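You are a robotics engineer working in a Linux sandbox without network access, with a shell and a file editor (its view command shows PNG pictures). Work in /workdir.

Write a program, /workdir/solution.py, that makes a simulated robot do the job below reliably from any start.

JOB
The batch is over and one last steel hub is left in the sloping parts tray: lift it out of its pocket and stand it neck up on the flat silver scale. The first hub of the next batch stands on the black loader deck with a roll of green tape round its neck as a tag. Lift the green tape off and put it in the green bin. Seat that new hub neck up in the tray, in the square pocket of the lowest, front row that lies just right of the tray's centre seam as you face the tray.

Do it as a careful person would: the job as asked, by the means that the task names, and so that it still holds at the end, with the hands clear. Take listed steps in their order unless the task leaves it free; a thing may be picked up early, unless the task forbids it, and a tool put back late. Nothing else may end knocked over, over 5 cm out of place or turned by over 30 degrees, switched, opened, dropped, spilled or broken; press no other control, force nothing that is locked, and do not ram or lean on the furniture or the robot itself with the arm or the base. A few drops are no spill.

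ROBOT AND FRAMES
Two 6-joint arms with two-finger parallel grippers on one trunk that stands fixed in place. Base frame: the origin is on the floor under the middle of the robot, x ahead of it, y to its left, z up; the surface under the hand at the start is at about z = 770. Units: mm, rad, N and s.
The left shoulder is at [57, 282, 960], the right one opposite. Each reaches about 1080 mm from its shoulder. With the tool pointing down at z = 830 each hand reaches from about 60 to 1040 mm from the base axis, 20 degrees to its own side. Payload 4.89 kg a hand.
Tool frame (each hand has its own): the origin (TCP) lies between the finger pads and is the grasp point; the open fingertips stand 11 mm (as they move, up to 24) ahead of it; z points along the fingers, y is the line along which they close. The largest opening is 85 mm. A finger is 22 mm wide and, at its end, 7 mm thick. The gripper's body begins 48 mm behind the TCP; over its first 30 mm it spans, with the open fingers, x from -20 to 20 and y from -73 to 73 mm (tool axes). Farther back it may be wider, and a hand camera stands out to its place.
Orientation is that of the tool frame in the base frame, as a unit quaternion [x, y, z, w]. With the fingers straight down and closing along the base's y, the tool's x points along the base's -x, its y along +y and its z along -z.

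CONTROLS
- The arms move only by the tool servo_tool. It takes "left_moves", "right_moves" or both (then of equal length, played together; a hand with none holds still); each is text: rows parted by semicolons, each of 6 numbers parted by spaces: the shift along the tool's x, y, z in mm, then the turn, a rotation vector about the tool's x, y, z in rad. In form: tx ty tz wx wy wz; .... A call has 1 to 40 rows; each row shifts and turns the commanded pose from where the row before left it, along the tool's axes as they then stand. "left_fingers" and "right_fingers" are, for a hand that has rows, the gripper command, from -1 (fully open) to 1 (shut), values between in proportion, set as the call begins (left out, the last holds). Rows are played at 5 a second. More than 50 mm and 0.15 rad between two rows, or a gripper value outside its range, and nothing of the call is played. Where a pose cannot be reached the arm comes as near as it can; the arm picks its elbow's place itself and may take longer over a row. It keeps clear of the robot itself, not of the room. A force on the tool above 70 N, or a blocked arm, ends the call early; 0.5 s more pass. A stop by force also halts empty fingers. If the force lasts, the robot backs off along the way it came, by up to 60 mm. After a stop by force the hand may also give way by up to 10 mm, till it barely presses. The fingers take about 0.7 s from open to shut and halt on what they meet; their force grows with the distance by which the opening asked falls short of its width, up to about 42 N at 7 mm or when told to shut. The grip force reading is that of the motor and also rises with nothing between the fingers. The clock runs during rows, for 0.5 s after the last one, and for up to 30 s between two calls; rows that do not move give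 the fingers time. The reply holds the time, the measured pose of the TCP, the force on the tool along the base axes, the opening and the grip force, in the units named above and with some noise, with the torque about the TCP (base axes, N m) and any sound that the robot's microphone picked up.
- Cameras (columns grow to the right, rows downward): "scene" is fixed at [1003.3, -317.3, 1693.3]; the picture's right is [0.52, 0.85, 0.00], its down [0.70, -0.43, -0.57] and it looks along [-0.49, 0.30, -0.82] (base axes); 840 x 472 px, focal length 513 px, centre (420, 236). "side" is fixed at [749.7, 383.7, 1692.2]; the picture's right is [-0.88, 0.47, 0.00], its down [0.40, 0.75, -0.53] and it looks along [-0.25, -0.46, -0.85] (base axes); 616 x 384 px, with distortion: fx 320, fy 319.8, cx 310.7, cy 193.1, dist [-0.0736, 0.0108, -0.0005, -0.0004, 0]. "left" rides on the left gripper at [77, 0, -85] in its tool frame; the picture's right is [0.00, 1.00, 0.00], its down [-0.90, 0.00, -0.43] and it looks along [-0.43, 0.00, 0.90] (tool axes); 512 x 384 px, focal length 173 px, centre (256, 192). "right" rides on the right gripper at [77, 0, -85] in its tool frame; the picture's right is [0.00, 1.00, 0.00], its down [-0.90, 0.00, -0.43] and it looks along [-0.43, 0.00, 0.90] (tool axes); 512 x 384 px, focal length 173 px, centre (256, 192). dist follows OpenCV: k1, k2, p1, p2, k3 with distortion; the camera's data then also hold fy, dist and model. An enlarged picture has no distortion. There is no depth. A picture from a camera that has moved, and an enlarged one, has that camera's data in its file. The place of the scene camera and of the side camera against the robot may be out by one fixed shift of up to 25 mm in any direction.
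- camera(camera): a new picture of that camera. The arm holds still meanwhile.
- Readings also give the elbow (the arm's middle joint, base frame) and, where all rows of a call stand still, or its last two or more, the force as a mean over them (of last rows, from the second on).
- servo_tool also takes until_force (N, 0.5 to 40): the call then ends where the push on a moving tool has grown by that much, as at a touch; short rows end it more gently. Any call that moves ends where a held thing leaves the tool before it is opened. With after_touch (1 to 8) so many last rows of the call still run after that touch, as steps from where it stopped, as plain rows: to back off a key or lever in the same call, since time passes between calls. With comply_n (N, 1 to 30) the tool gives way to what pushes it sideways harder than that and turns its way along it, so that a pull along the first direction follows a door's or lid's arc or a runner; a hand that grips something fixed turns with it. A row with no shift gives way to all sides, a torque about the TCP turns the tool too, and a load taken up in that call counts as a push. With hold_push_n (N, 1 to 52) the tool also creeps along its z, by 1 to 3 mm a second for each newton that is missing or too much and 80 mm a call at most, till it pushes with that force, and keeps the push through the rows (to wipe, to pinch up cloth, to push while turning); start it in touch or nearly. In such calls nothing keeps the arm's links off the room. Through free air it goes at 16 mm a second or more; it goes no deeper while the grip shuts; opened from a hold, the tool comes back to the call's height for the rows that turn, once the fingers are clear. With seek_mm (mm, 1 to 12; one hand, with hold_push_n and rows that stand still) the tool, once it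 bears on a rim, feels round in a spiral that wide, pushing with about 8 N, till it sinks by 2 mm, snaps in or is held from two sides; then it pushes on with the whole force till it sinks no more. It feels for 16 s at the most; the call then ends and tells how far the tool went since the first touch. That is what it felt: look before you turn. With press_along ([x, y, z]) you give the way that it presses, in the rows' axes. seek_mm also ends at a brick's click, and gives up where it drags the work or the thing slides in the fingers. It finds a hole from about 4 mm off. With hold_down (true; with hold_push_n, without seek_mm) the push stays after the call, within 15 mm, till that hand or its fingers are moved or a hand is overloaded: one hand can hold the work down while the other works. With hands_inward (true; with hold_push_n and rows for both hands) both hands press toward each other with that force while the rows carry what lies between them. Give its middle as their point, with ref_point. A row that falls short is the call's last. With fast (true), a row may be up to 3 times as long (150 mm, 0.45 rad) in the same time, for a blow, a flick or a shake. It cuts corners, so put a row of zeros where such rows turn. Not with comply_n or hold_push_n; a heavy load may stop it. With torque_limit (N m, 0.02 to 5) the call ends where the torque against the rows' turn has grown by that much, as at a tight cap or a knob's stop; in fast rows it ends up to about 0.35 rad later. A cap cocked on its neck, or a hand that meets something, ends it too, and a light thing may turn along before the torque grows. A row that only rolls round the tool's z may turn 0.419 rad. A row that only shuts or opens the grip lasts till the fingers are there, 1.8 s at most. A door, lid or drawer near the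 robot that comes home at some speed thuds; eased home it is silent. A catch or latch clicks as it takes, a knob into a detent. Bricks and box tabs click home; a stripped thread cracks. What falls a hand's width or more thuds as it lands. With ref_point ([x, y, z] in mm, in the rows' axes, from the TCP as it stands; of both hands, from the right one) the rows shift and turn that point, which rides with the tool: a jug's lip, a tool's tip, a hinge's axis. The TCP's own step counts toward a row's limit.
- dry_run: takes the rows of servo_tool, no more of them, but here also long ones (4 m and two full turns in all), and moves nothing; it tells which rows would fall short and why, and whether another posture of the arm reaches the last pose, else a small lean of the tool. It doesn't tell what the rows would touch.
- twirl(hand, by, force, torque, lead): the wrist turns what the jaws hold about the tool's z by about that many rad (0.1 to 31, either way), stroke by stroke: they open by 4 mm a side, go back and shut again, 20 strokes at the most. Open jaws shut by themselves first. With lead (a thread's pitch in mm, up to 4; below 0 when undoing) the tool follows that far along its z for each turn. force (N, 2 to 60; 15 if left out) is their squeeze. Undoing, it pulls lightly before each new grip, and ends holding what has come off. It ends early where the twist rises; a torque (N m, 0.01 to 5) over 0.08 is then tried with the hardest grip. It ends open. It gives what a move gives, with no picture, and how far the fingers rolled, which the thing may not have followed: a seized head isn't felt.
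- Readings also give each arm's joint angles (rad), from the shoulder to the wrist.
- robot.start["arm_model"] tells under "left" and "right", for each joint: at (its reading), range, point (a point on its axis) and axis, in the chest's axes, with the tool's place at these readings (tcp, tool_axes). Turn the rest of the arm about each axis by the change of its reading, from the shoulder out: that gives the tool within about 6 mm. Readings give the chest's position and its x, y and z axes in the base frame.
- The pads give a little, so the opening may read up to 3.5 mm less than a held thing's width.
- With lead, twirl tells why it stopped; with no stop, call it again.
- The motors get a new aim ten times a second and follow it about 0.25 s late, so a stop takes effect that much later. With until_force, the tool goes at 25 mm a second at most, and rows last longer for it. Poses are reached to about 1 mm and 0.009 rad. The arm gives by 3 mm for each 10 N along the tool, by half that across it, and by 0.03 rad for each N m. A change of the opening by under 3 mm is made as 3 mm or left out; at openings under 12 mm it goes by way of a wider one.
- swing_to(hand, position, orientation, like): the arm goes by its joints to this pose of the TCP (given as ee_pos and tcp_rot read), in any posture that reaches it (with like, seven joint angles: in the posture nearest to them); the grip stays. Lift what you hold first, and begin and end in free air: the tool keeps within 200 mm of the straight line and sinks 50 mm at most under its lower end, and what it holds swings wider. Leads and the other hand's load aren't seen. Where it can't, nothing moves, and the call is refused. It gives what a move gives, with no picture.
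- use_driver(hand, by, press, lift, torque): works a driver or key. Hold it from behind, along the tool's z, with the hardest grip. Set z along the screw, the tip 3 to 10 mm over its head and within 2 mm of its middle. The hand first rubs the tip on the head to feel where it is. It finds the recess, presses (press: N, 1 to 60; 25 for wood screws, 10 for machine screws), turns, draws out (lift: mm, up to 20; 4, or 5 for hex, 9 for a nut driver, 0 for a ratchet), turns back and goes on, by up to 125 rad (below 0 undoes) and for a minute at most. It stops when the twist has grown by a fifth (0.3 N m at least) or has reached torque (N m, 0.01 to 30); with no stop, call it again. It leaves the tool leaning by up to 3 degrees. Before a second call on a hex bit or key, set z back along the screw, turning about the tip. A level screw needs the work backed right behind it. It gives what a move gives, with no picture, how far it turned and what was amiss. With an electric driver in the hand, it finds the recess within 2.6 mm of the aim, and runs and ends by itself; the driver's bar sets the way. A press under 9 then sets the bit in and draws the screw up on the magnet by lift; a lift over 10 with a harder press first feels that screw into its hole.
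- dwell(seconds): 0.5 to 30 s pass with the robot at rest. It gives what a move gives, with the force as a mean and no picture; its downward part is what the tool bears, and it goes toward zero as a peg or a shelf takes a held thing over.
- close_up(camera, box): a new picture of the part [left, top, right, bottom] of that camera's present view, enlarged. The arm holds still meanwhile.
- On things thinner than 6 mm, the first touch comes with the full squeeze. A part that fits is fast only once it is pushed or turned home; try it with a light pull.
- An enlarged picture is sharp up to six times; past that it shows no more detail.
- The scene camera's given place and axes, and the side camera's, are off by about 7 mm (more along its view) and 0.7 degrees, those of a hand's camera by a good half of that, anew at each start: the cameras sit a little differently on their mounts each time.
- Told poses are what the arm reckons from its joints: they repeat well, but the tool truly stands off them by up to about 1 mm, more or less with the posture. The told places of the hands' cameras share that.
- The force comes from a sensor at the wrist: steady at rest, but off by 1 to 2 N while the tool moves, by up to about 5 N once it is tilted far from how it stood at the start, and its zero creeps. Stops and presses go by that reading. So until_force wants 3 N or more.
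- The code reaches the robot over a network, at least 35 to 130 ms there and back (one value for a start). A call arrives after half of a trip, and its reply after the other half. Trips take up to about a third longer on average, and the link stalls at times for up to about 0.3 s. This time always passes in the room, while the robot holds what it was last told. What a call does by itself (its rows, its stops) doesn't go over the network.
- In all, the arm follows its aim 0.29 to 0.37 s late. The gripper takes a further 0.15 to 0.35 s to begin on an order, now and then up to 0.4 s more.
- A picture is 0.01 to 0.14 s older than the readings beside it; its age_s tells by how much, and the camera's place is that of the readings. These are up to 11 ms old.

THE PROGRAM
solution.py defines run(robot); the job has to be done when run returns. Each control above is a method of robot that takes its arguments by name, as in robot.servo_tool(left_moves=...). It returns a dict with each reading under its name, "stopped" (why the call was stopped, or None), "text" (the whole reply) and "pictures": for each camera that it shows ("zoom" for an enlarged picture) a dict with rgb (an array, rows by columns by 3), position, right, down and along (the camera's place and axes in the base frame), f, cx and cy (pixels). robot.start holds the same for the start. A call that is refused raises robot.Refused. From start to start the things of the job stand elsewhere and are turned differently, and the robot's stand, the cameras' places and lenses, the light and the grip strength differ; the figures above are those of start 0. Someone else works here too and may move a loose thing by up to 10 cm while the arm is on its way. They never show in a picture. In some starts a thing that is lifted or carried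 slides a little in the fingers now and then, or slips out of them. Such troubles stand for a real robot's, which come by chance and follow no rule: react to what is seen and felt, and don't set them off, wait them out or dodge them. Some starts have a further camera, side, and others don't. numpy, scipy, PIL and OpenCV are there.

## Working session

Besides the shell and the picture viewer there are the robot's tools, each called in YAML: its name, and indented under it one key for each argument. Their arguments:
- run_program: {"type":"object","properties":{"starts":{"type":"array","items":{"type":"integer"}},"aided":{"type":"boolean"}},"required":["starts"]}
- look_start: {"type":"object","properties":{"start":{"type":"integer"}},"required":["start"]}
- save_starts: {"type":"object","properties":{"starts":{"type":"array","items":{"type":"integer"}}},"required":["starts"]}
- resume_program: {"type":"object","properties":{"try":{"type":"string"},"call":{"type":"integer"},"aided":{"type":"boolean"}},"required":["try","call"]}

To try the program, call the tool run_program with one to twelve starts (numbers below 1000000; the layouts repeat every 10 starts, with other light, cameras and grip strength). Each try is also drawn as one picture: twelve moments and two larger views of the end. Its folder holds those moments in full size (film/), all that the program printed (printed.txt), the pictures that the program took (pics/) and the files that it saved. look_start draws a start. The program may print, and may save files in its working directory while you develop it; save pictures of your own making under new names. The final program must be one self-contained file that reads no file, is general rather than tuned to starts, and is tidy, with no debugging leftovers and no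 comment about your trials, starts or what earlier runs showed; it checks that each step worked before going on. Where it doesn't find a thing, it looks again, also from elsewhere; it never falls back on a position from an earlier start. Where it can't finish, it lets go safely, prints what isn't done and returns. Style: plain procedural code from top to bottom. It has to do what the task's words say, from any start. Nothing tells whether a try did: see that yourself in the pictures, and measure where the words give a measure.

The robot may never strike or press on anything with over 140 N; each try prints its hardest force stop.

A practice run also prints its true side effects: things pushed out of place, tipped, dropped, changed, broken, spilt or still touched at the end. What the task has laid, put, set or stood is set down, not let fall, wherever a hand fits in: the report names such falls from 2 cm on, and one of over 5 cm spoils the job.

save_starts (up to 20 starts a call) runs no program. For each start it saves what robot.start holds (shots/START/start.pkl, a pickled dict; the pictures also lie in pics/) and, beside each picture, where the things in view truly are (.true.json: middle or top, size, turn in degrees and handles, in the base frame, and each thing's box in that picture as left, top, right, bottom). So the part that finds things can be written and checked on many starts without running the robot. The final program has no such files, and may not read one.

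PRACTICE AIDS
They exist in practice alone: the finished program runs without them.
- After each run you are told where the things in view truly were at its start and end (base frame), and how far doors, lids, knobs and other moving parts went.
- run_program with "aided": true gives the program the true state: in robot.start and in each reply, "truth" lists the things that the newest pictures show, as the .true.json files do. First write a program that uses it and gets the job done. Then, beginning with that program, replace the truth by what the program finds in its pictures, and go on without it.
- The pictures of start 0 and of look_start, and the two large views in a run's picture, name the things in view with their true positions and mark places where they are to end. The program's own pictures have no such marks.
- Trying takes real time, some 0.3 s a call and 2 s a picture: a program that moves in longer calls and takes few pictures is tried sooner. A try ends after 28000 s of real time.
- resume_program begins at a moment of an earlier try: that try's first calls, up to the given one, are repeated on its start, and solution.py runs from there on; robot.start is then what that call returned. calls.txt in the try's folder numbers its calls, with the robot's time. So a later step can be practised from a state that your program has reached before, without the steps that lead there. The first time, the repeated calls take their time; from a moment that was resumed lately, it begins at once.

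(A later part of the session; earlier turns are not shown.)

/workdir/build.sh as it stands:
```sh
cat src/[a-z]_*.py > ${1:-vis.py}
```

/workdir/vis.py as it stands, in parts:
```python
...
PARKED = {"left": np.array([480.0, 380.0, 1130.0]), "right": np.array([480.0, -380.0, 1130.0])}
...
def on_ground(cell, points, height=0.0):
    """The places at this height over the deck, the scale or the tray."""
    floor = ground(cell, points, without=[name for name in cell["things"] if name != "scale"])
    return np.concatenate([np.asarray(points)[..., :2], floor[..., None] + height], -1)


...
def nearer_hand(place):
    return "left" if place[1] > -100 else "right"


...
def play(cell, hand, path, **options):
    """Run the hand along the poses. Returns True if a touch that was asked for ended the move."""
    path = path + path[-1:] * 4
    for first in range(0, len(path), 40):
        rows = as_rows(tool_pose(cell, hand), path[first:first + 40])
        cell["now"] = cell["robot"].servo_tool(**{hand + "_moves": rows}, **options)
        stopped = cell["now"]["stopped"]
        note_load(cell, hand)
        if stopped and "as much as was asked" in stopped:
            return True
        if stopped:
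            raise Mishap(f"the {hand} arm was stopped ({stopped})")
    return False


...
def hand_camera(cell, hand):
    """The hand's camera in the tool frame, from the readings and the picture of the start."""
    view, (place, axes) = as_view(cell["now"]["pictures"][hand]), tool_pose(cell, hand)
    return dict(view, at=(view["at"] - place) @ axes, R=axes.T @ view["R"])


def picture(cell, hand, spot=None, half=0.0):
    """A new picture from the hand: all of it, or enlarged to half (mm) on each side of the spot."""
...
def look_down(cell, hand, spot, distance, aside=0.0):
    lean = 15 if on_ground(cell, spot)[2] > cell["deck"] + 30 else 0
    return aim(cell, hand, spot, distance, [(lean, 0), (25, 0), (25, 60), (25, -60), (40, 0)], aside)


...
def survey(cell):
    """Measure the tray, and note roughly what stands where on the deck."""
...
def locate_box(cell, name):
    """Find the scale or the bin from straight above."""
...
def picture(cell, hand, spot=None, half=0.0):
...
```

run_program:
  starts: [24,16,21]

```text
start 24: the program ran to its end; ended at 276 s after 162 calls; force stops 0; side effects: none; picture: runs/008_start24/film.png
truly, at the start (base frame, mm): steel hub middle [827.0, 266.0, 866.0], turned 180.0 degrees; parts scale pan top [528.0, 180.0, 788.0], turned -90.0 degrees; insulating tape middle [560.0, -30.0, 816.0], turned -90.0 degrees; green parts bin middle [467.0, -381.0, 810.0], turned 81.0 degrees; steel hub middle [560.0, -30.0, 806.0], turned -90.0 degrees; middle front tray pocket top [839.0, 54.0, 832.0], turned -46.0 degrees; parts scale middle [510.0, 180.0, 779.0], turned -90.0 degrees; parts scale tare button middle [424.0, 125.0, 789.0], slid to -0.0 (shut 0.0, open 2.0); red bore plug middle [480.0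, 360.0, 787.0], turned -90.0 degrees
truly, at the end (base frame, mm): steel hub middle [526.0, 180.0, 824.0], turned -180.0 degrees; parts scale pan top [528.0, 180.0, 788.0], turned -90.0 degrees; insulating tape middle [472.0, -380.0, 783.0], turned -9.0 degrees; green parts bin middle [467.0, -381.0, 810.0], turned 81.0 degrees; steel hub middle [831.0, 53.0, 867.0], turned -90.0 degrees; middle front tray pocket top [839.0, 54.0, 832.0], turned -46.0 degrees; red bore plug middle [480.0, 360.0, 787.0], turned -90.0 degrees; parts scale middle [510.0, 180.0, 779.0], turned -90.0 degrees; parts scale tare button middle [424.0, 125.0, 789.0], slid to -0.0 (shut 0.0, open 2.0)
truly, parts that move: parts scale tare button slides from 0 (shut) to 2 (open) mm: -0 at the start, -0 to -0 on the way, -0 at the end
The job is done.

start 16: the program ran to its end; ended at 269 s after 153 calls; force stops 0; side effects: none; picture: runs/008_start16/film.png
truly, at the start (base frame, mm): steel hub middle [827.0, 266.0, 866.0], turned 180.0 degrees; parts scale pan top [528.0, 180.0, 788.0], turned -90.0 degrees; insulating tape middle [560.0, -30.0, 816.0], turned -90.0 degrees; green parts bin middle [638.0, -375.0, 810.0], turned -22.0 degrees; steel hub middle [560.0, -30.0, 806.0], turned -90.0 degrees; middle front tray pocket top [839.0, 54.0, 832.0], turned -46.0 degrees; red bore plug middle [480.0, 360.0, 787.0], turned -90.0 degrees; parts scale middle [510.0, 180.0, 779.0], turned -90.0 degrees
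truly, at the end (base frame, mm): steel hub middle [529.0, 177.0, 824.0], turned 179.0 degrees; parts scale pan top [528.0, 180.0, 788.0], turned -90.0 degrees; insulating tape middle [639.0, -376.0, 783.0], turned -117.0 degrees; green parts bin middle [638.0, -375.0, 810.0], turned -22.0 degrees; steel hub middle [829.0, 54.0, 867.0], turned -90.0 degrees; middle front tray pocket top [839.0, 54.0, 832.0], turned -46.0 degrees; red bore plug middle [480.0, 360.0, 787.0], turned -90.0 degrees; parts scale middle [510.0, 180.0, 779.0], turned -90.0 degrees; parts scale tare button middle [424.0, 125.0, 789.0], slid to -0.0 (shut 0.0, open 2.0)
truly, parts that move: parts scale tare button slides from 0 (shut) to 2 (open) mm: -0 at the start, -0 to -0 on the way, -0 at the end
The job is done.

start 21: the program ran to its end; ended at 244 s after 141 calls; force stops 0; side effects: none; picture: runs/008_start21/film.png
truly, at the start (base frame, mm): steel hub middle [777.0, 266.0, 866.0], turned -180.0 degrees; parts scale pan top [478.0, 180.0, 788.0], turned -90.0 degrees; insulating tape middle [510.0, -30.0, 816.0], turned -90.0 degrees; green parts bin middle [422.0, -373.0, 810.0], turned -90.0 degrees; steel hub middle [510.0, -30.0, 806.0], turned -90.0 degrees; middle front tray pocket top [789.0, 54.0, 832.0], turned -46.0 degrees; parts scale middle [460.0, 180.0, 779.0], turned -90.0 degrees; red bore plug middle [430.0, 360.0, 787.0], turned -90.0 degrees; parts scale tare button middle [374.0, 125.0, 789.0], slid to -0.0 (shut 0.0, open 2.0)
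truly, at the end (base frame, mm): steel hub middle [480.0, 180.0, 824.0], turned -180.0 degrees; parts scale pan top [478.0, 180.0, 788.0], turned -90.0 degrees; insulating tape middle [425.0, -372.0, 783.0], turned 172.0 degrees; green parts bin middle [422.0, -373.0, 810.0], turned -90.0 degrees; steel hub middle [780.0, 55.0, 867.0], turned -90.0 degrees; middle front tray pocket top [789.0, 54.0, 832.0], turned -46.0 degrees; red bore plug middle [430.0, 360.0, 787.0], turned -90.0 degrees; parts scale middle [460.0, 180.0, 779.0], turned -90.0 degrees; parts scale tare button middle [374.0, 125.0, 789.0], slid to -0.0 (shut 0.0, open 2.0)
truly, parts that move: parts scale tare button slides from 0 (shut) to 2 (open) mm: -0 at the start, -0 to -0 on the way, -0 at the end
The job is done.
```

```bash
cd /workdir && for s in 24 16 21; do echo == $s; grep -E " (tray|inspect|load|MISHAP|weight|pocket|lookout)" runs/008_start$s/log.txt | cut -c1-170; done
```

```text
== 24
30 tray [835.9  109.54 845.38] 0.18679502398490488 {'left': ([ 2.13,  0.41,  0.17, -0.  ,  0.01, -0.  ]), 'right': ([ 1.12, -1.62,  3.7 ,  0.  ,  0.01, -0.01])}
39 lookout old hub [835.9  109.54 845.38] [(([826.31, 265.8 , 866.99]), 0.53), (([907.1 , 260.11, 918.64]), 0.23), (([906.75, -36.76, 925.36]), 0.28), (([961.76, 313.04, 
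60 inspect old hub left {'at': ([828.  , 266.24, 865.93]), 'axis': ([-0.24, -0.01,  0.97]), 'score': 0.5202222082988713}
82 weight 7.220000000000001
82 load [ 0.64 -0.35 27.01] [-0.02 -0.   -1.  ] 0.63 3 was [ 0.4  -0.35 27.56]
89 load [ 0.17 -0.33 26.73] [-0.02 -0.   -1.  ] 0.66 3 was [ 0.64 -0.35 27.01]
106 inspect old hub left {'at': ([526.23, 180.59, 823.49]), 'axis': ([ 0.02, -0.01,  1.  ]), 'score': 0.4867506397317531}
123 inspect tape right {'at': ([560.64, -29.66, 815.97]), 'axis': ([ 0.04, -0.01,  1.  ]), 'score': 0.46222062276199916}
142 weight 0.79
142 load [-0.49  0.05 12.06] [ 0.04  0.01 -1.  ] 0.55 141 was [-0.24  0.04 12.82]
171 inspect tape right {'at': ([ 473.4 , -379.61,  782.93]), 'axis': ([-0.02,  0.  ,  1.  ]), 'score': 0.4914457383266097}
185 inspect new hub left {'at': ([560.38, -29.35, 806.02]), 'axis': ([-0.01, -0.01,  1.  ]), 'score': 0.4619890480438048}
189 lookout new hub [560.64 -29.66 769.88] [(([561.41, -28.15, 799.31]), 0.41), (([564.84, -29.17, 779.52]), 0.48), (([718.2 ,  42.43, 841.46]), 0.34), (([729.46,  48.6 ,
201 inspect new hub left {'at': ([560.63, -29.53, 805.79]), 'axis': ([ 0.02, -0.01,  1.  ]), 'score': 0.4817254866381127}
222 weight 7.55
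222 load [ 0.82 -0.26 25.65] [-0.02 -0.01 -1.  ] 0.7 3 was [ 0.03 -0.26 26.71]
226 load [ 0.74 -0.26 26.5 ] [-0.02 -0.01 -1.  ] 0.62 3 was [ 0.82 -0.26 25.65]
233 pocket 19.724451032554487 [-2.1, 0.6, -4.3]
246 inspect new hub left {'at': ([831.54,  53.7 , 866.44]), 'axis': ([-0.26, -0.  ,  0.97]), 'score': 0.5115558679184924}
255 inspect old hub left {'at': ([526.12, 180.57, 823.47]), 'axis': ([ 0.02, -0.01,  1.  ]), 'score': 0.47889285074978233}
259 lookout old hub [526.23 180.59 787.88] [(([525.99, 180.87, 824.1 ]), 0.58), (([531.8 , 181.07, 790.58]), 0.51), (([681.63, 345.37, 799.84]), 0.47), (([691.42, 354.99,
269 inspect old hub left {'at': ([526.29, 180.59, 823.34]), 'axis': ([ 0.02, -0.01,  1.  ]), 'score': 0.4948904456172347}
== 16
32 tray [835.42 109.87 845.84] 0.1418469895024935 {'left': ([ 1.04,  0.87, -1.35,  0.  , -0.01,  0.01]), 'right': ([-1.23,  3.94,  1.02, -0.  , -0.01,  0.01])}
42 lookout old hub [835.42 109.87 845.84] [(([828.3 , 265.51, 867.44]), 0.58), (([906.01, 256.35, 922.84]), 0.24), (([967.99, -93.67, 913.93]), 0.33), (([905.31, -37.99, 
62 inspect old hub left {'at': ([827.69, 265.69, 866.46]), 'axis': ([-0.26,  0.  ,  0.97]), 'score': 0.6559274669667945}
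86 weight 8.0
86 load [ 0.98 -0.39 26.66] [-0. -0. -1.] 0.67 3 was [ 0.51 -0.39 27.09]
94 load [ 0.76 -0.39 33.13] [-0. -0. -1.] 0.73 3 was [ 0.98 -0.39 26.66]
111 inspect old hub left {'at': ([529.33, 176.56, 824.15]), 'axis': ([0.02, 0.01, 1.  ]), 'score': 0.5576832116097501}
139 inspect tape right {'at': ([559.92, -30.01, 817.09]), 'axis': ([-0.03, -0.  ,  1.  ]), 'score': 0.5469005176255065}
160 weight 1.38
160 load [ 0.58 -0.04 13.29] [-0.03 -0.01 -1.  ] 0.71 3 was [ 0.48 -0.04 13.5 ]
187 inspect tape right {'at': ([ 639.21, -375.94,  783.97]), 'axis': ([-0.02, -0.  ,  1.  ]), 'score': 0.5297575024320796}
203 inspect new hub left {'at': ([560.12, -30.52, 806.43]), 'axis': ([0.01, 0.  , 1.  ]), 'score': 0.5548074379092512}
226 weight 7.5200000000000005
226 load [ 0.08 -0.45 26.62] [ 0.    0.01 -1.  ] 0.74 3 was [-0.17 -0.45 26.77]
231 load [-0.05 -0.45 26.63] [-0.    0.01 -1.  ] 0.66 3 was [ 0.08 -0.45 26.62]
238 pocket 20.452764634407927 [-1.0, -1.6, -5.7]
252 inspect new hub left {'at': ([829.28,  53.51, 866.76]), 'axis': ([-0.26,  0.  ,  0.97]), 'score': 0.6036880657479181}
261 inspect old hub left {'at': ([529.1 , 176.83, 824.04]), 'axis': ([-0., -0.,  1.]), 'score': 0.5329487965536568}
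== 21
30 tray [785.52 109.65 845.52] 0.12645918475639012 {'left': ([ 2.4 , -0.68, -1.59, -0.01, -0.  , -0.  ]), 'right': ([-1.26, -3.02, -3.28, -0.01, -0.  ,  0.  ])}
38 lookout old hub [785.52 109.65 845.52] [(([777.6 , 265.41, 866.65]), 0.55), (([ 931.71, -101.31,  909.29]), 0.22), (([856.36, 257.66, 920.61]), 0.24), (([856.23, -37.8
59 inspect old hub left {'at': ([777.74, 265.75, 866.22]), 'axis': ([-0.26,  0.  ,  0.97]), 'score': 0.705334073053263}
81 weight 6.58
81 load [-0.05  0.2  26.95] [-0.01 -0.01 -1.  ] 0.48 141 was [-0.52  0.22 27.27]
89 load [-0.25  0.21 26.58] [-0.01 -0.01 -1.  ] 0.58 48 was [-0.52  0.22 27.27]
106 inspect old hub left {'at': ([480.58, 179.75, 823.72]), 'axis': ([0., 0., 1.]), 'score': 0.6664078082149667}
123 inspect tape right {'at': ([510.16, -30.19, 817.14]), 'axis': ([-0.02,  0.  ,  1.  ]), 'score': 0.6210423286752323}
143 weight 1.4700000000000002
143 load [ 0.94  0.1  12.7 ] [-0.01  0.   -1.  ] 0.68 3 was [ 0.37  0.09 12.95]
170 inspect tape right {'at': ([ 425.43, -371.56,  785.02]), 'axis': ([-0.01, -0.  ,  1.  ]), 'score': 0.6658731295776934}
184 inspect new hub left {'at': ([509.93, -30.1 , 806.34]), 'axis': ([0., 0., 1.]), 'score': 0.6589096601199697}
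204 weight 7.95
204 load [ 0.49  0.06 26.54] [-0.01 -0.   -1.  ] 0.63 3 was [ 0.1   0.07 26.46]
209 load [ 1.04  0.05 26.48] [-0.01 -0.   -1.  ] 0.58 3 was [ 0.49  0.06 26.54]
215 pocket 19.794759988611226 [-0.7, -0.9, -5.6]
229 inspect new hub left {'at': ([780.34,  54.55, 866.45]), 'axis': ([-0.26, -0.  ,  0.97]), 'score': 0.7223446405561353}
238 inspect old hub left {'at': ([480.71, 179.68, 823.64]), 'axis': ([0., 0., 1.]), 'score': 0.6738983415155725}
```

```bash
cd /workdir && mkdir -p tests && cat > tests/false.py <<'E'


def run(robot):
    cell = {"robot": robot, "now": robot.start, "things": {}, "mounts": {}, "load": None}
    cell["cameras"] = {hand: hand_camera(cell, hand) for hand in PARKED}
    survey(cell)
    locate_box(cell, "bin")
    t, b = cell["tray"]["at"], cell["things"]["bin"]
    spots = [t + d for d in ([-130, 210, 0], [-70, 0, 0], [0, -60, 0], [-410, 20, 0], [-355, 250, 0], [-130, -100, 0], [0, 156, 0], [-275, -140, 0])]
    spots += [b["at"] + b["R"] @ d for d in ([90, 55, 0], [-90, -55, 0])]
    for spot in spots:
        spot = on_ground(cell, spot, 30)
        for aside in (-0.4, 0.4):
            if look_down(cell, nearer_hand(spot), spot, 235, aside):
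                picture(cell, nearer_hand(spot), spot, 90)
E
cat > mk.sh <<'E'
sh build.sh; cat vis.py $@ > solution.py
E
sed -i 's/path\[-1:\] \* 4/path[-1:] * 2/' src/f_move.py; sh mk.sh tests/false.py
```

```text
(no output)
```

run_program:
  starts: [24,13,14]

```text
start 24: the program ran to its end; ended at 95 s after 87 calls; force stops 0; side effects: none; picture: runs/009_start24/film.png
truly, at the start (base frame, mm): steel hub middle [827.0, 266.0, 866.0], turned 180.0 degrees; parts scale pan top [528.0, 180.0, 788.0], turned -90.0 degrees; insulating tape middle [560.0, -30.0, 816.0], turned -90.0 degrees; green parts bin middle [467.0, -381.0, 810.0], turned 81.0 degrees; steel hub middle [560.0, -30.0, 806.0], turned -90.0 degrees; middle front tray pocket top [839.0, 54.0, 832.0], turned -46.0 degrees; parts scale middle [510.0, 180.0, 779.0], turned -90.0 degrees; parts scale tare button middle [424.0, 125.0, 789.0], slid to -0.0 (shut 0.0, open 2.0); red bore plug middle [480.0, 360.0, 787.0], turned -90.0 degrees
truly, at the end (base frame, mm): steel hub middle [827.0, 266.0, 866.0], turned 180.0 degrees; parts scale pan top [528.0, 180.0, 788.0], turned -90.0 degrees; insulating tape middle [560.0, -30.0, 816.0], turned -90.0 degrees; green parts bin middle [467.0, -381.0, 810.0], turned 81.0 degrees; steel hub middle [560.0, -30.0, 806.0], turned -90.0 degrees; middle front tray pocket top [839.0, 54.0, 832.0], turned -46.0 degrees; red bore plug middle [480.0, 360.0, 787.0], turned -90.0 degrees; parts scale middle [510.0, 180.0, 779.0], turned -90.0 degrees; parts scale tare button middle [424.0, 125.0, 789.0], slid to -0.0 (shut 0.0, open 2.0)
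truly, parts that move: parts scale tare button slides from 0 (shut) to 2 (open) mm: -0 at the start, -0 to -0 on the way, -0 at the end

start 13: the program ran to its end; ended at 95 s after 87 calls; force stops 0; side effects: none; picture: runs/009_start13/film.png
truly, at the start (base frame, mm): steel hub middle [827.0, 266.0, 866.0], turned 180.0 degrees; parts scale pan top [528.0, 180.0, 788.0], turned -90.0 degrees; insulating tape middle [560.0, -30.0, 816.0], turned -90.0 degrees; green parts bin middle [504.0, -290.0, 810.0], turned 62.0 degrees; steel hub middle [560.0, -30.0, 806.0], turned -90.0 degrees; middle front tray pocket top [839.0, 54.0, 832.0], turned -46.0 degrees; red bore plug middle [480.0, 360.0, 787.0], turned -90.0 degrees; parts scale middle [510.0, 180.0, 779.0], turned -90.0 degrees; parts scale tare button middle [424.0, 125.0, 789.0], slid to -0.0 (shut 0.0, open 2.0)
truly, at the end (base frame, mm): steel hub middle [827.0, 266.0, 866.0], turned 180.0 degrees; parts scale pan top [528.0, 180.0, 788.0], turned -90.0 degrees; insulating tape middle [560.0, -30.0, 816.0], turned -90.0 degrees; green parts bin middle [504.0, -290.0, 810.0], turned 62.0 degrees; steel hub middle [560.0, -30.0, 806.0], turned -90.0 degrees; middle front tray pocket top [839.0, 54.0, 832.0], turned -46.0 degrees; red bore plug middle [480.0, 360.0, 787.0], turned -90.0 degrees; parts scale middle [510.0, 180.0, 779.0], turned -90.0 degrees; parts scale tare button middle [424.0, 125.0, 789.0], slid to -0.0 (shut 0.0, open 2.0)
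truly, parts that move: parts scale tare button slides from 0 (shut) to 2 (open) mm: -0 at the start, -0 to -0 on the way, -0 at the end

start 14: the program ran to its end; ended at 93 s after 87 calls; force stops 0; side effects: none; picture: runs/009_start14/film.png
truly, at the start (base frame, mm): steel hub middle [827.0, 266.0, 866.0], turned 180.0 degrees; parts scale pan top [528.0, 180.0, 788.0], turned -90.0 degrees; insulating tape middle [560.0, -30.0, 816.0], turned -90.0 degrees; green parts bin middle [467.0, -381.0, 810.0], turned 81.0 degrees; steel hub middle [560.0, -30.0, 806.0], turned -90.0 degrees; middle front tray pocket top [839.0, 54.0, 832.0], turned -46.0 degrees; parts scale middle [510.0, 180.0, 779.0], turned -90.0 degrees; parts scale tare button middle [424.0, 125.0, 789.0], slid to -0.0 (shut 0.0, open 2.0); red bore plug middle [480.0, 360.0, 787.0], turned -90.0 degrees
truly, at the end (base frame, mm): steel hub middle [827.0, 266.0, 866.0], turned 180.0 degrees; parts scale pan top [528.0, 180.0, 788.0], turned -90.0 degrees; insulating tape middle [560.0, -30.0, 816.0], turned -90.0 degrees; green parts bin middle [467.0, -381.0, 810.0], turned 81.0 degrees; steel hub middle [560.0, -30.0, 806.0], turned -90.0 degrees; middle front tray pocket top [839.0, 54.0, 832.0], turned -46.0 degrees; red bore plug middle [480.0, 360.0, 787.0], turned -90.0 degrees; parts scale middle [510.0, 180.0, 779.0], turned -90.0 degrees; parts scale tare button middle [424.0, 125.0, 789.0], slid to -0.0 (shut 0.0, open 2.0)
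truly, parts that move: parts scale tare button slides from 0 (shut) to 2 (open) mm: -0 at the start, -0 to -0 on the way, -0 at the end
```

```bash
cd /workdir && ls && wc -l src/*.py && cat build.sh mk.sh && cat src/a_head.py src/b_geom.py src/c_tray.py
```

```text
build.sh
cases.pkl
collect.py
dev.py
devlib.py
lib0.py
mk.sh
mont.py
pics
runs
shots
solution.py
src
start0
t1.py
t2.py
t3.py
t4.py
t5.py
t6.py
t_dims.py
t_rect.py
t_tray.py
tests
v
vis.py
   62 src/a_head.py
  138 src/b_geom.py
  163 src/c_tray.py
  154 src/d_round.py
   71 src/e_flat.py
  164 src/f_move.py
  200 src/g_look.py
  237 src/h_handle.py
  144 src/i_job.py
   20 src/z_log.py
 1353 total
cat src/[a-z]_*.py > ${1:-vis.py}
sh build.sh; cat vis.py $@ > solution.py
"""Hub change: old hub to the scale, tape tag to the bin, new hub into the tray.

Lengths are in mm and places are in the base frame unless a name says otherwise.
"""
from itertools import product

import cv2
import numpy as np
from scipy.ndimage import gaussian_filter1d, map_coordinates, maximum_filter
from scipy.optimize import least_squares
from scipy.sparse import lil_matrix
from scipy.spatial.transform import Rotation

UP = np.array([0.0, 0.0, 1.0])
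DOWN = np.diag([-1.0, 1.0, -1.0])
PARKED = {"left": np.array([480.0, 380.0, 1130.0]), "right": np.array([480.0, -380.0, 1130.0])}

# The tray: two mirrored plates, each with a lattice of square pockets set corner down.
POCKET = 49.8
POCKET_DEPTH = 14.0
STEP = 50.0
PITCH = STEP * np.sqrt(2)
SEAM_MARGIN = 6.0
TRAY_RADIUS = 545.0
TRAY_FRONT = 103.0
TRAY_OVER_DECK = 75.5
TARGET_POCKET = (-1, 0)

# Round things, as (radius, height over the middle): outer profile, bore, and visible creases.
# "face" is the height of the face that stands out most from above, "heights" are those at which the
# middle can come to rest over the ground, and "least score" is the poorest fit that is believed.
HUB = {"profile": np.array([(22, -36), (23, -35), (23, -10), (31.5, -9.9), (33, -8.5), (33, -2),
                            (30, 1), (18, 1.01), (16, 3), (16, 35), (15, 36)]),
       "bore": (10, 0), "face": 1.0, "heights": (24, 36), "least score": 0.48,
       "creases": [(23, -35), (23, -10), (33, -8.5), (33, -2), (30, 1), (18, 1.01), (16, 35), (10, 35),
                   (15, 36), (11, 36)]}
TAPE = {"profile": np.array([(31, -9.5), (31, 9.5)]), "bore": (17, -10), "face": 9.5,
        "heights": (12, 29, 46), "least score": 0.42,
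        "creases": [(r, h) for r in (17, 20, 31) for h in (-9.5, 9.5)]}
HUB_HALF = 36.0
HUB_WEIGHT = 7.0

# Rectangular things: length and width, and the height of the top over the deck.
SCALE = {"size": np.array([220.0, 170.0]), "height": 18.0}
BIN = {"size": np.array([220.0, 150.0]), "height": 80.0}
PAN_MIDDLE = np.array([18.0, 0.0, 0.0])
TARE_KEY = np.array([-86.0, -55.0, 0.0])

SHAPES = {"old hub": HUB, "new hub": HUB, "tape": TAPE, "scale": SCALE, "bin": BIN}

# Rough search: mm to a cell of an edge pattern, cells across it, edge directions, mm across a tile.
CELL = 2.5
PATCH = 39
BINS = 8
TILE = 70

CARRY_GAP = 18.0
ATTEMPTS = 10


class Mishap(Exception):
    """A step did not go as planned."""


# ---------------------------------------------------------------- geometry and pictures

def unit(v):
    v = np.asarray(v, float)
    return v / (np.linalg.norm(v, axis=-1, keepdims=True) + 1e-12)


def turn(axis, degrees):
    return Rotation.from_rotvec(unit(axis) * np.radians(degrees)).as_matrix()


def angle(a, b):
    return float(np.degrees(np.arccos(np.clip(unit(a) @ unit(b), -1, 1))))


def across(axis):
    """Two unit vectors at right angles to the axis and to each other."""
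    first = unit(np.cross(axis, np.eye(3)[np.argmin(np.abs(axis))]))
    return first, np.cross(axis, first)


def swing(start, end):
    """The shortest turn that takes one direction to another."""
    return turn(np.cross(start, end), angle(start, end))


def square_grid(middle, half, step):
    ticks = np.arange(-half, half + 1, step)
    return middle + np.stack(np.meshgrid(ticks, ticks, [0], indexing="ij"), -1)[:, :, 0]


def as_view(picture, mount=np.zeros(6)):
    """A picture with its camera: place 'at', axes 'R' (columns) and pixel-centre optics."""
    rgb, f = np.ascontiguousarray(picture["rgb"]), float(picture["f"])
    centre = np.array([picture["cx"], picture["cy"]]) - 0.5
    if picture.get("dist") is not None:
        new = np.array([[f, 0, centre[0]], [0, f, centre[1]], [0, 0, 1]])
        old = new.copy()
        old[1, 1] = picture.get("fy", f)
        rgb = cv2.undistort(rgb, old, np.array(picture["dist"], float), None, new)
    axes = Rotation.from_matrix(np.stack([picture[k] for k in ("right", "down", "along")], 1))
    view = {"rgb": rgb, "f": f, "centre": centre, "hidden": np.zeros(rgb.shape[:2], bool),
            "at": np.array(picture["position"], float), "R": axes.as_matrix(),
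            "grey": cv2.GaussianBlur(rgb.astype(np.float32).mean(2), (0, 0), 0.8)}
    return remount(view, mount)


def remount(view, mount):
    """The view with its camera shifted and turned, in its own axes, by a mounting error."""
    return dict(view, at=view["at"] + view["R"] @ mount[:3],
                R=view["R"] @ Rotation.from_rotvec(mount[3:]).as_matrix())


def project(view, points):
    local = (np.asarray(points, float) - view["at"]) @ view["R"]
    return view["centre"] + view["f"] * local[..., :2] / np.maximum(local[..., 2:], 1.0)


def rays(view, pixels):
    flat = (np.asarray(pixels, float) - view["centre"]) / view["f"]
    return np.concatenate([flat, np.ones_like(flat[..., :1])], -1) @ view["R"].T


def on_plane(view, pixels, point, normal):
    ray = rays(view, pixels)
    return view["at"] + ray * (((point - view["at"]) @ normal) / (ray @ normal))[..., None]


def sample(image, pixels):
    return map_coordinates(image, [pixels[..., 1], pixels[..., 0]], order=1, mode="nearest")


def in_sight(view, pixels):
    """Which pixels lie inside the picture and are not behind the hand."""
    height, width = view["hidden"].shape
    col, row = np.rint(pixels[..., 0]).astype(int), np.rint(pixels[..., 1]).astype(int)
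    inside = (col >= 2) & (col < width - 2) & (row >= 2) & (row < height - 2)
    return inside & ~view["hidden"][row.clip(0, height - 1), col.clip(0, width - 1)]


def hide(view, points):
    """Mark the outline round these points as showing nothing of use."""
    mask = view["hidden"].astype(np.uint8)
    hull = cv2.convexHull(project(view, points).clip(-9000, 9000).astype(np.int32))
    view["hidden"] = cv2.fillConvexPoly(mask, hull, 1) > 0


def hand_boxes(opening):
    """The fingers, their links and the gripper's body, as x, y and z ranges in the tool frame."""
    half, tip = opening / 2, finger_reach(opening)
    boxes = [((-21, 21), (-half - 31, half + 31), (-80, -50))]
    for side in (-1, 1):
        boxes.append(((-11.5, 11.5), (side * half, side * (half + 8)), (tip - 45, tip)))
        boxes.append(((-11.5, 11.5), (side * half, side * (half + 14)), (tip - 45, tip - 22)))
        boxes.append(((-15, 15), (side * half, side * (half + 27)), (-50, tip - 45)))
    return boxes


def hide_hand(view, place, axes, opening):
    for box in hand_boxes(opening):
        hide(view, place + np.array(list(product(*box))) @ axes.T)
    view["hidden"] = maximum_filter(view["hidden"], 2 * int(view["f"] / 100) + 1)


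def finger_reach(opening):
    """How far the fingertips stand ahead of the TCP."""
    return float(np.interp(opening, [0, 32, 62, 85], [24, 23, 18.5, 11]))


def edge_search(view, points, tangents, reach):
    """Brightness slopes across the pictures of model edges, within reach (mm) to each side.

    Returns the edges' pixels, their normals, the offsets searched (pixels) and the slopes,
    as relative change of brightness per pixel.
    """
    pixels = project(view, points)
    along = unit(project(view, points + tangents * 0.5) - pixels)
    normals = np.stack([-along[:, 1], along[:, 0]], 1)
    scale = view["f"] / np.median((points - view["at"]) @ view["R"][:, 2])
    span = max(reach * scale, 2.0)
    offsets = np.arange(-np.ceil(span * 2), np.ceil(span * 2) + 1) / 2
    line = pixels[:, None] + offsets[None, :, None] * normals[:, None]
    shade = sum(sample(view["grey"], line + k * along[:, None]) for k in (-1.5, 0, 1.5)) / 3
    slopes = 2 * gaussian_filter1d(shade, 1.0, axis=1, order=1, mode="nearest")
    return pixels, normals, offsets, slopes / (shade.mean(1, keepdims=True) + 25)


def best_peak(offsets, strength, merit):
    """Offset and height of the peak with most merit in each row, between the samples."""
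    rows = np.arange(len(strength))
    peak = np.zeros_like(strength, bool)
    peak[:, 1:-1] = (strength[:, 1:-1] >= strength[:, :-2]) & (strength[:, 1:-1] > strength[:, 2:])
    k = np.argmax(np.where(peak, merit, -1), 1).clip(1, len(offsets) - 2)
    before, top, after = strength[rows, k - 1], strength[rows, k], strength[rows, k + 1]
    shift = (0.5 * (before - after) / np.minimum(before - 2 * top + after, -1e-9)).clip(-1, 1)
    return offsets[k] + shift * (offsets[1] - offsets[0]), np.where(peak[rows, k], top, 0)


# ---------------------------------------------------------------- the tray

def dark_quads(view):
    """Four-cornered patches that are darker than their surroundings."""
    groups = []
    for level in np.geomspace(25, 235, 26):
        dark = (view["grey"] < level).astype(np.uint8)
        for outline in cv2.findContours(dark, cv2.RETR_LIST, cv2.CHAIN_APPROX_NONE)[0]:
            area = -cv2.contourArea(outline, True)
            if not 70 < area < 20000:
                continue
            hull = cv2.convexHull(outline)
            quad = cv2.approxPolyDP(hull, 0.05 * cv2.arcLength(hull, True), True)
            if len(quad) != 4 or not 0.88 < cv2.contourArea(quad) / area < 1.12:
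                continue
            quad = quad[:, 0].astype(float)
            if not in_sight(view, quad).all():
                continue
            for group in groups:
                if np.linalg.norm(group[-1].mean(0) - quad.mean(0)) < 0.3 * np.sqrt(area):
                    group.append(quad)
                    break
            else:
                groups.append([quad])
    return np.array([group[len(group) * 2 // 3] for group in groups]).reshape(-1, 4, 2)


def grow_lattice(quads, seed):
    """Lattice cells and picture middles of the quads that continue the seed quad's pattern."""
    square = np.array([[-1, -1], [1, -1], [1, 1], [-1, 1]]) * POCKET / 2
    warp = cv2.getPerspectiveTransform(np.float32(quads[seed]), np.float32(square))
    for rings in (1, 1, 2, 3, 5, 8):
        flat = cv2.perspectiveTransform(quads.reshape(1, -1, 2), warp).reshape(-1, 4, 2)
        cells = np.rint(flat.mean(1) / PITCH)
        corners = flat - flat.mean(1, keepdims=True)
        fits = ((np.abs(flat.mean(1) - cells * PITCH).max(1) < 17)
                & (np.abs(np.abs(corners) - POCKET / 2).max((1, 2)) < 10)
                & (np.abs(cells).max(1) <= rings))
        model = cells[fits, None] * PITCH + np.sign(corners[fits]) * POCKET / 2
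        warp = None if fits.sum() < 2 else cv2.findHomography(quads[fits].reshape(-1, 2),
                                                              model.reshape(-1, 2))[0]
        if warp is None:
            return [], []
    return cells[fits], quads[fits].mean(1)


def pocket_local(column, row):
    """Columns count from the seam to the left as one faces the tray, rows from the front."""
    column, row = np.broadcast_arrays(column, row)
    return np.stack([row * STEP, column * STEP + np.sign(column) * SEAM_MARGIN, 0.0 * row], -1)


def from_tray(tray, local):
    return tray["at"] + np.asarray(local) @ tray["R"].T


def pocket_floor(tray, column, row):
    return from_tray(tray, pocket_local(column, row) - POCKET_DEPTH * UP)


def plane_pose(view, model, pixels):
    """Frame in which the flat model's points show at these pixels, and the misfit in mm."""
    flat = (pixels - view["centre"]) / view["f"]
    _, spin, shift = cv2.solvePnP(model, flat, np.eye(3), None, flags=cv2.SOLVEPNP_IPPE)
    spin, shift = cv2.solvePnPRefineLM(model, flat, np.eye(3), None, spin, shift)
    frame = {"at": view["at"] + view["R"] @ shift[:, 0], "R": view["R"] @ cv2.Rodrigues(spin)[0]}
    misses = on_plane(view, pixels, frame["at"], frame["R"][:, 2]) - from_tray(frame, model)
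    return frame, float(np.linalg.norm(misses, axis=1).mean())


def find_tray(view):
    """The tray's frame from one picture, or None.

    The origin lies on the plate where the seam crosses the front row; x runs up the slope,
    y to the left and z out of the plate.
    """
    quads = dark_quads(view)
    seeds = sorted(range(len(quads)), key=lambda k: -cv2.contourArea(np.float32(quads[k])))
    grown = [grow_lattice(quads, seed) for seed in seeds[:30]]
    cells, pixels = max(grown, key=lambda pair: len(pair[0]), default=([], []))
    if len(cells) < 10:
        return None
    axes = plane_pose(view, np.c_[cells * PITCH, np.zeros(len(cells))], pixels)[0]["R"]
    uphill = max(([a, b] for a in (-1, 1) for b in (-1, 1)), key=lambda d: axes[2, :2] @ d)
    rows = (cells @ uphill).astype(int)
    columns = (cells @ [-uphill[1], uphill[0]] * np.sign(axes[2, 2])).astype(int)
    for seam in set(range(columns.min(), columns.max())) - set(columns):
        front = rows.min() - (rows.min() + seam + 1) % 2
        tray, misfit = plane_pose(view, pocket_local(columns - seam, rows - front), pixels)
        if misfit < 3 and 5 < angle(tray["R"][:, 2], UP) < 30 and seam_shows(view, tray):
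            return tray
    return None


def seam_shows(view, tray):
    """True if a thin dark line runs up the middle, and the plate ends just before the front row."""
    def shade(xs, ys):
        x, y = np.meshgrid(xs, ys, indexing="ij")
        pixels = project(view, from_tray(tray, np.stack([x, y, 0 * x], -1)))
        return np.log(sample(view["grey"], pixels) + 25)[in_sight(view, pixels).all(1)]

    strip = shade(np.linspace(-60, 200, 40), np.arange(-12, 12.1, 1.0))
    plate, deck = shade([-75, -60, -45], [-12, 12]), shade([-135, -150, -165], [-12, 12])
    if len(strip) < 10 or len(plate) < 2 or len(deck) < 2:
        return False
    dip = np.mean((strip[:, :-14] + strip[:, 14:]) / 2 - strip[:, 7:-7], 0)
    return bool(dip.max() > 0.025 and np.median(deck) < np.median(plate) - 0.25)


def pockets():
    """Column and row of the pockets in the tray's front part."""
    return [(c, r) for r in range(5) for c in range(-5, 6)
            if c and (c + r) % 2 and abs(c) <= r + 3]


def pocket_edges():
    """Points on the pockets' rims in the tray's frame, with tangents that keep the hole to the left."""
    corners = np.array([[1, 0, 0], [0, 1, 0], [-1, 0, 0], [0, -1, 0], [1, 0, 0]]) * POCKET / np.sqrt(2)
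    sides = np.diff(corners, axis=0)
    rim = (corners[:4, None] + np.array([0.25, 0.5, 0.75])[:, None] * sides[:, None]).reshape(-1, 3)
    middles = pocket_local(*np.transpose(pockets()))
    return ((middles[:, None] + rim).reshape(-1, 3),
            np.tile(np.repeat(unit(sides), 3, 0), (len(middles), 1)))


def calibrate(tray, views):
    """Fit the tray's frame and each hand camera's mounting error to the pockets' rims.

    Returns the tray, the mounting errors by hand and the median misfit in mm.
    """
    points, tangents = pocket_edges()
    hands = sorted({view["hand"] for view in views})

    def unpack(x):
        mounts = {hand: x[6 * k + 6:6 * k + 12] for k, hand in enumerate(hands)}
        return dict(tray, at=tray["at"] + x[:3],
                    R=tray["R"] @ Rotation.from_rotvec(x[3:6]).as_matrix()), mounts

    def misfit(x, found):
        frame, mounts = unpack(x)
        parts = []
        for view, (keep, marks, normals, size) in zip(views, found):
            pixels = project(remount(view, mounts[view["hand"]]), frame["at"] + points[keep] @ frame["R"].T)
            parts.append(((pixels - marks) * normals).sum(1) * size)
        return np.concatenate(parts + [x[6:] / np.tile([8, 8, 8, 0.015, 0.015, 0.015], len(hands))])

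    x = np.zeros(6 + 6 * len(hands))
    for reach in (18, 10, 5, 2.5, 1.5):
        frame, mounts = unpack(x)
        world, found = frame["at"] + points @ frame["R"].T, []
        for view in views:
            view = remount(view, mounts[view["hand"]])
            pixels, normals, offsets, slopes = edge_search(view, world, tangents @ frame["R"].T, reach)
            offset, height = best_peak(offsets, slopes, slopes)
            marks = pixels + offset[:, None] * normals
            keep = in_sight(view, pixels) & in_sight(view, marks) & (height > 0.025)
            size = (world[keep] - view["at"]) @ view["R"][:, 2] / view["f"]
            found.append((keep, marks[keep], normals[keep], size))
        x = least_squares(misfit, x, args=(found,), loss="soft_l1", f_scale=reach / 6,
                          x_scale=np.tile([1, 1, 1, 0.004, 0.004, 0.004], 1 + len(hands))).x
    return (*unpack(x), float(np.median(np.abs(misfit(x, found)))))
```

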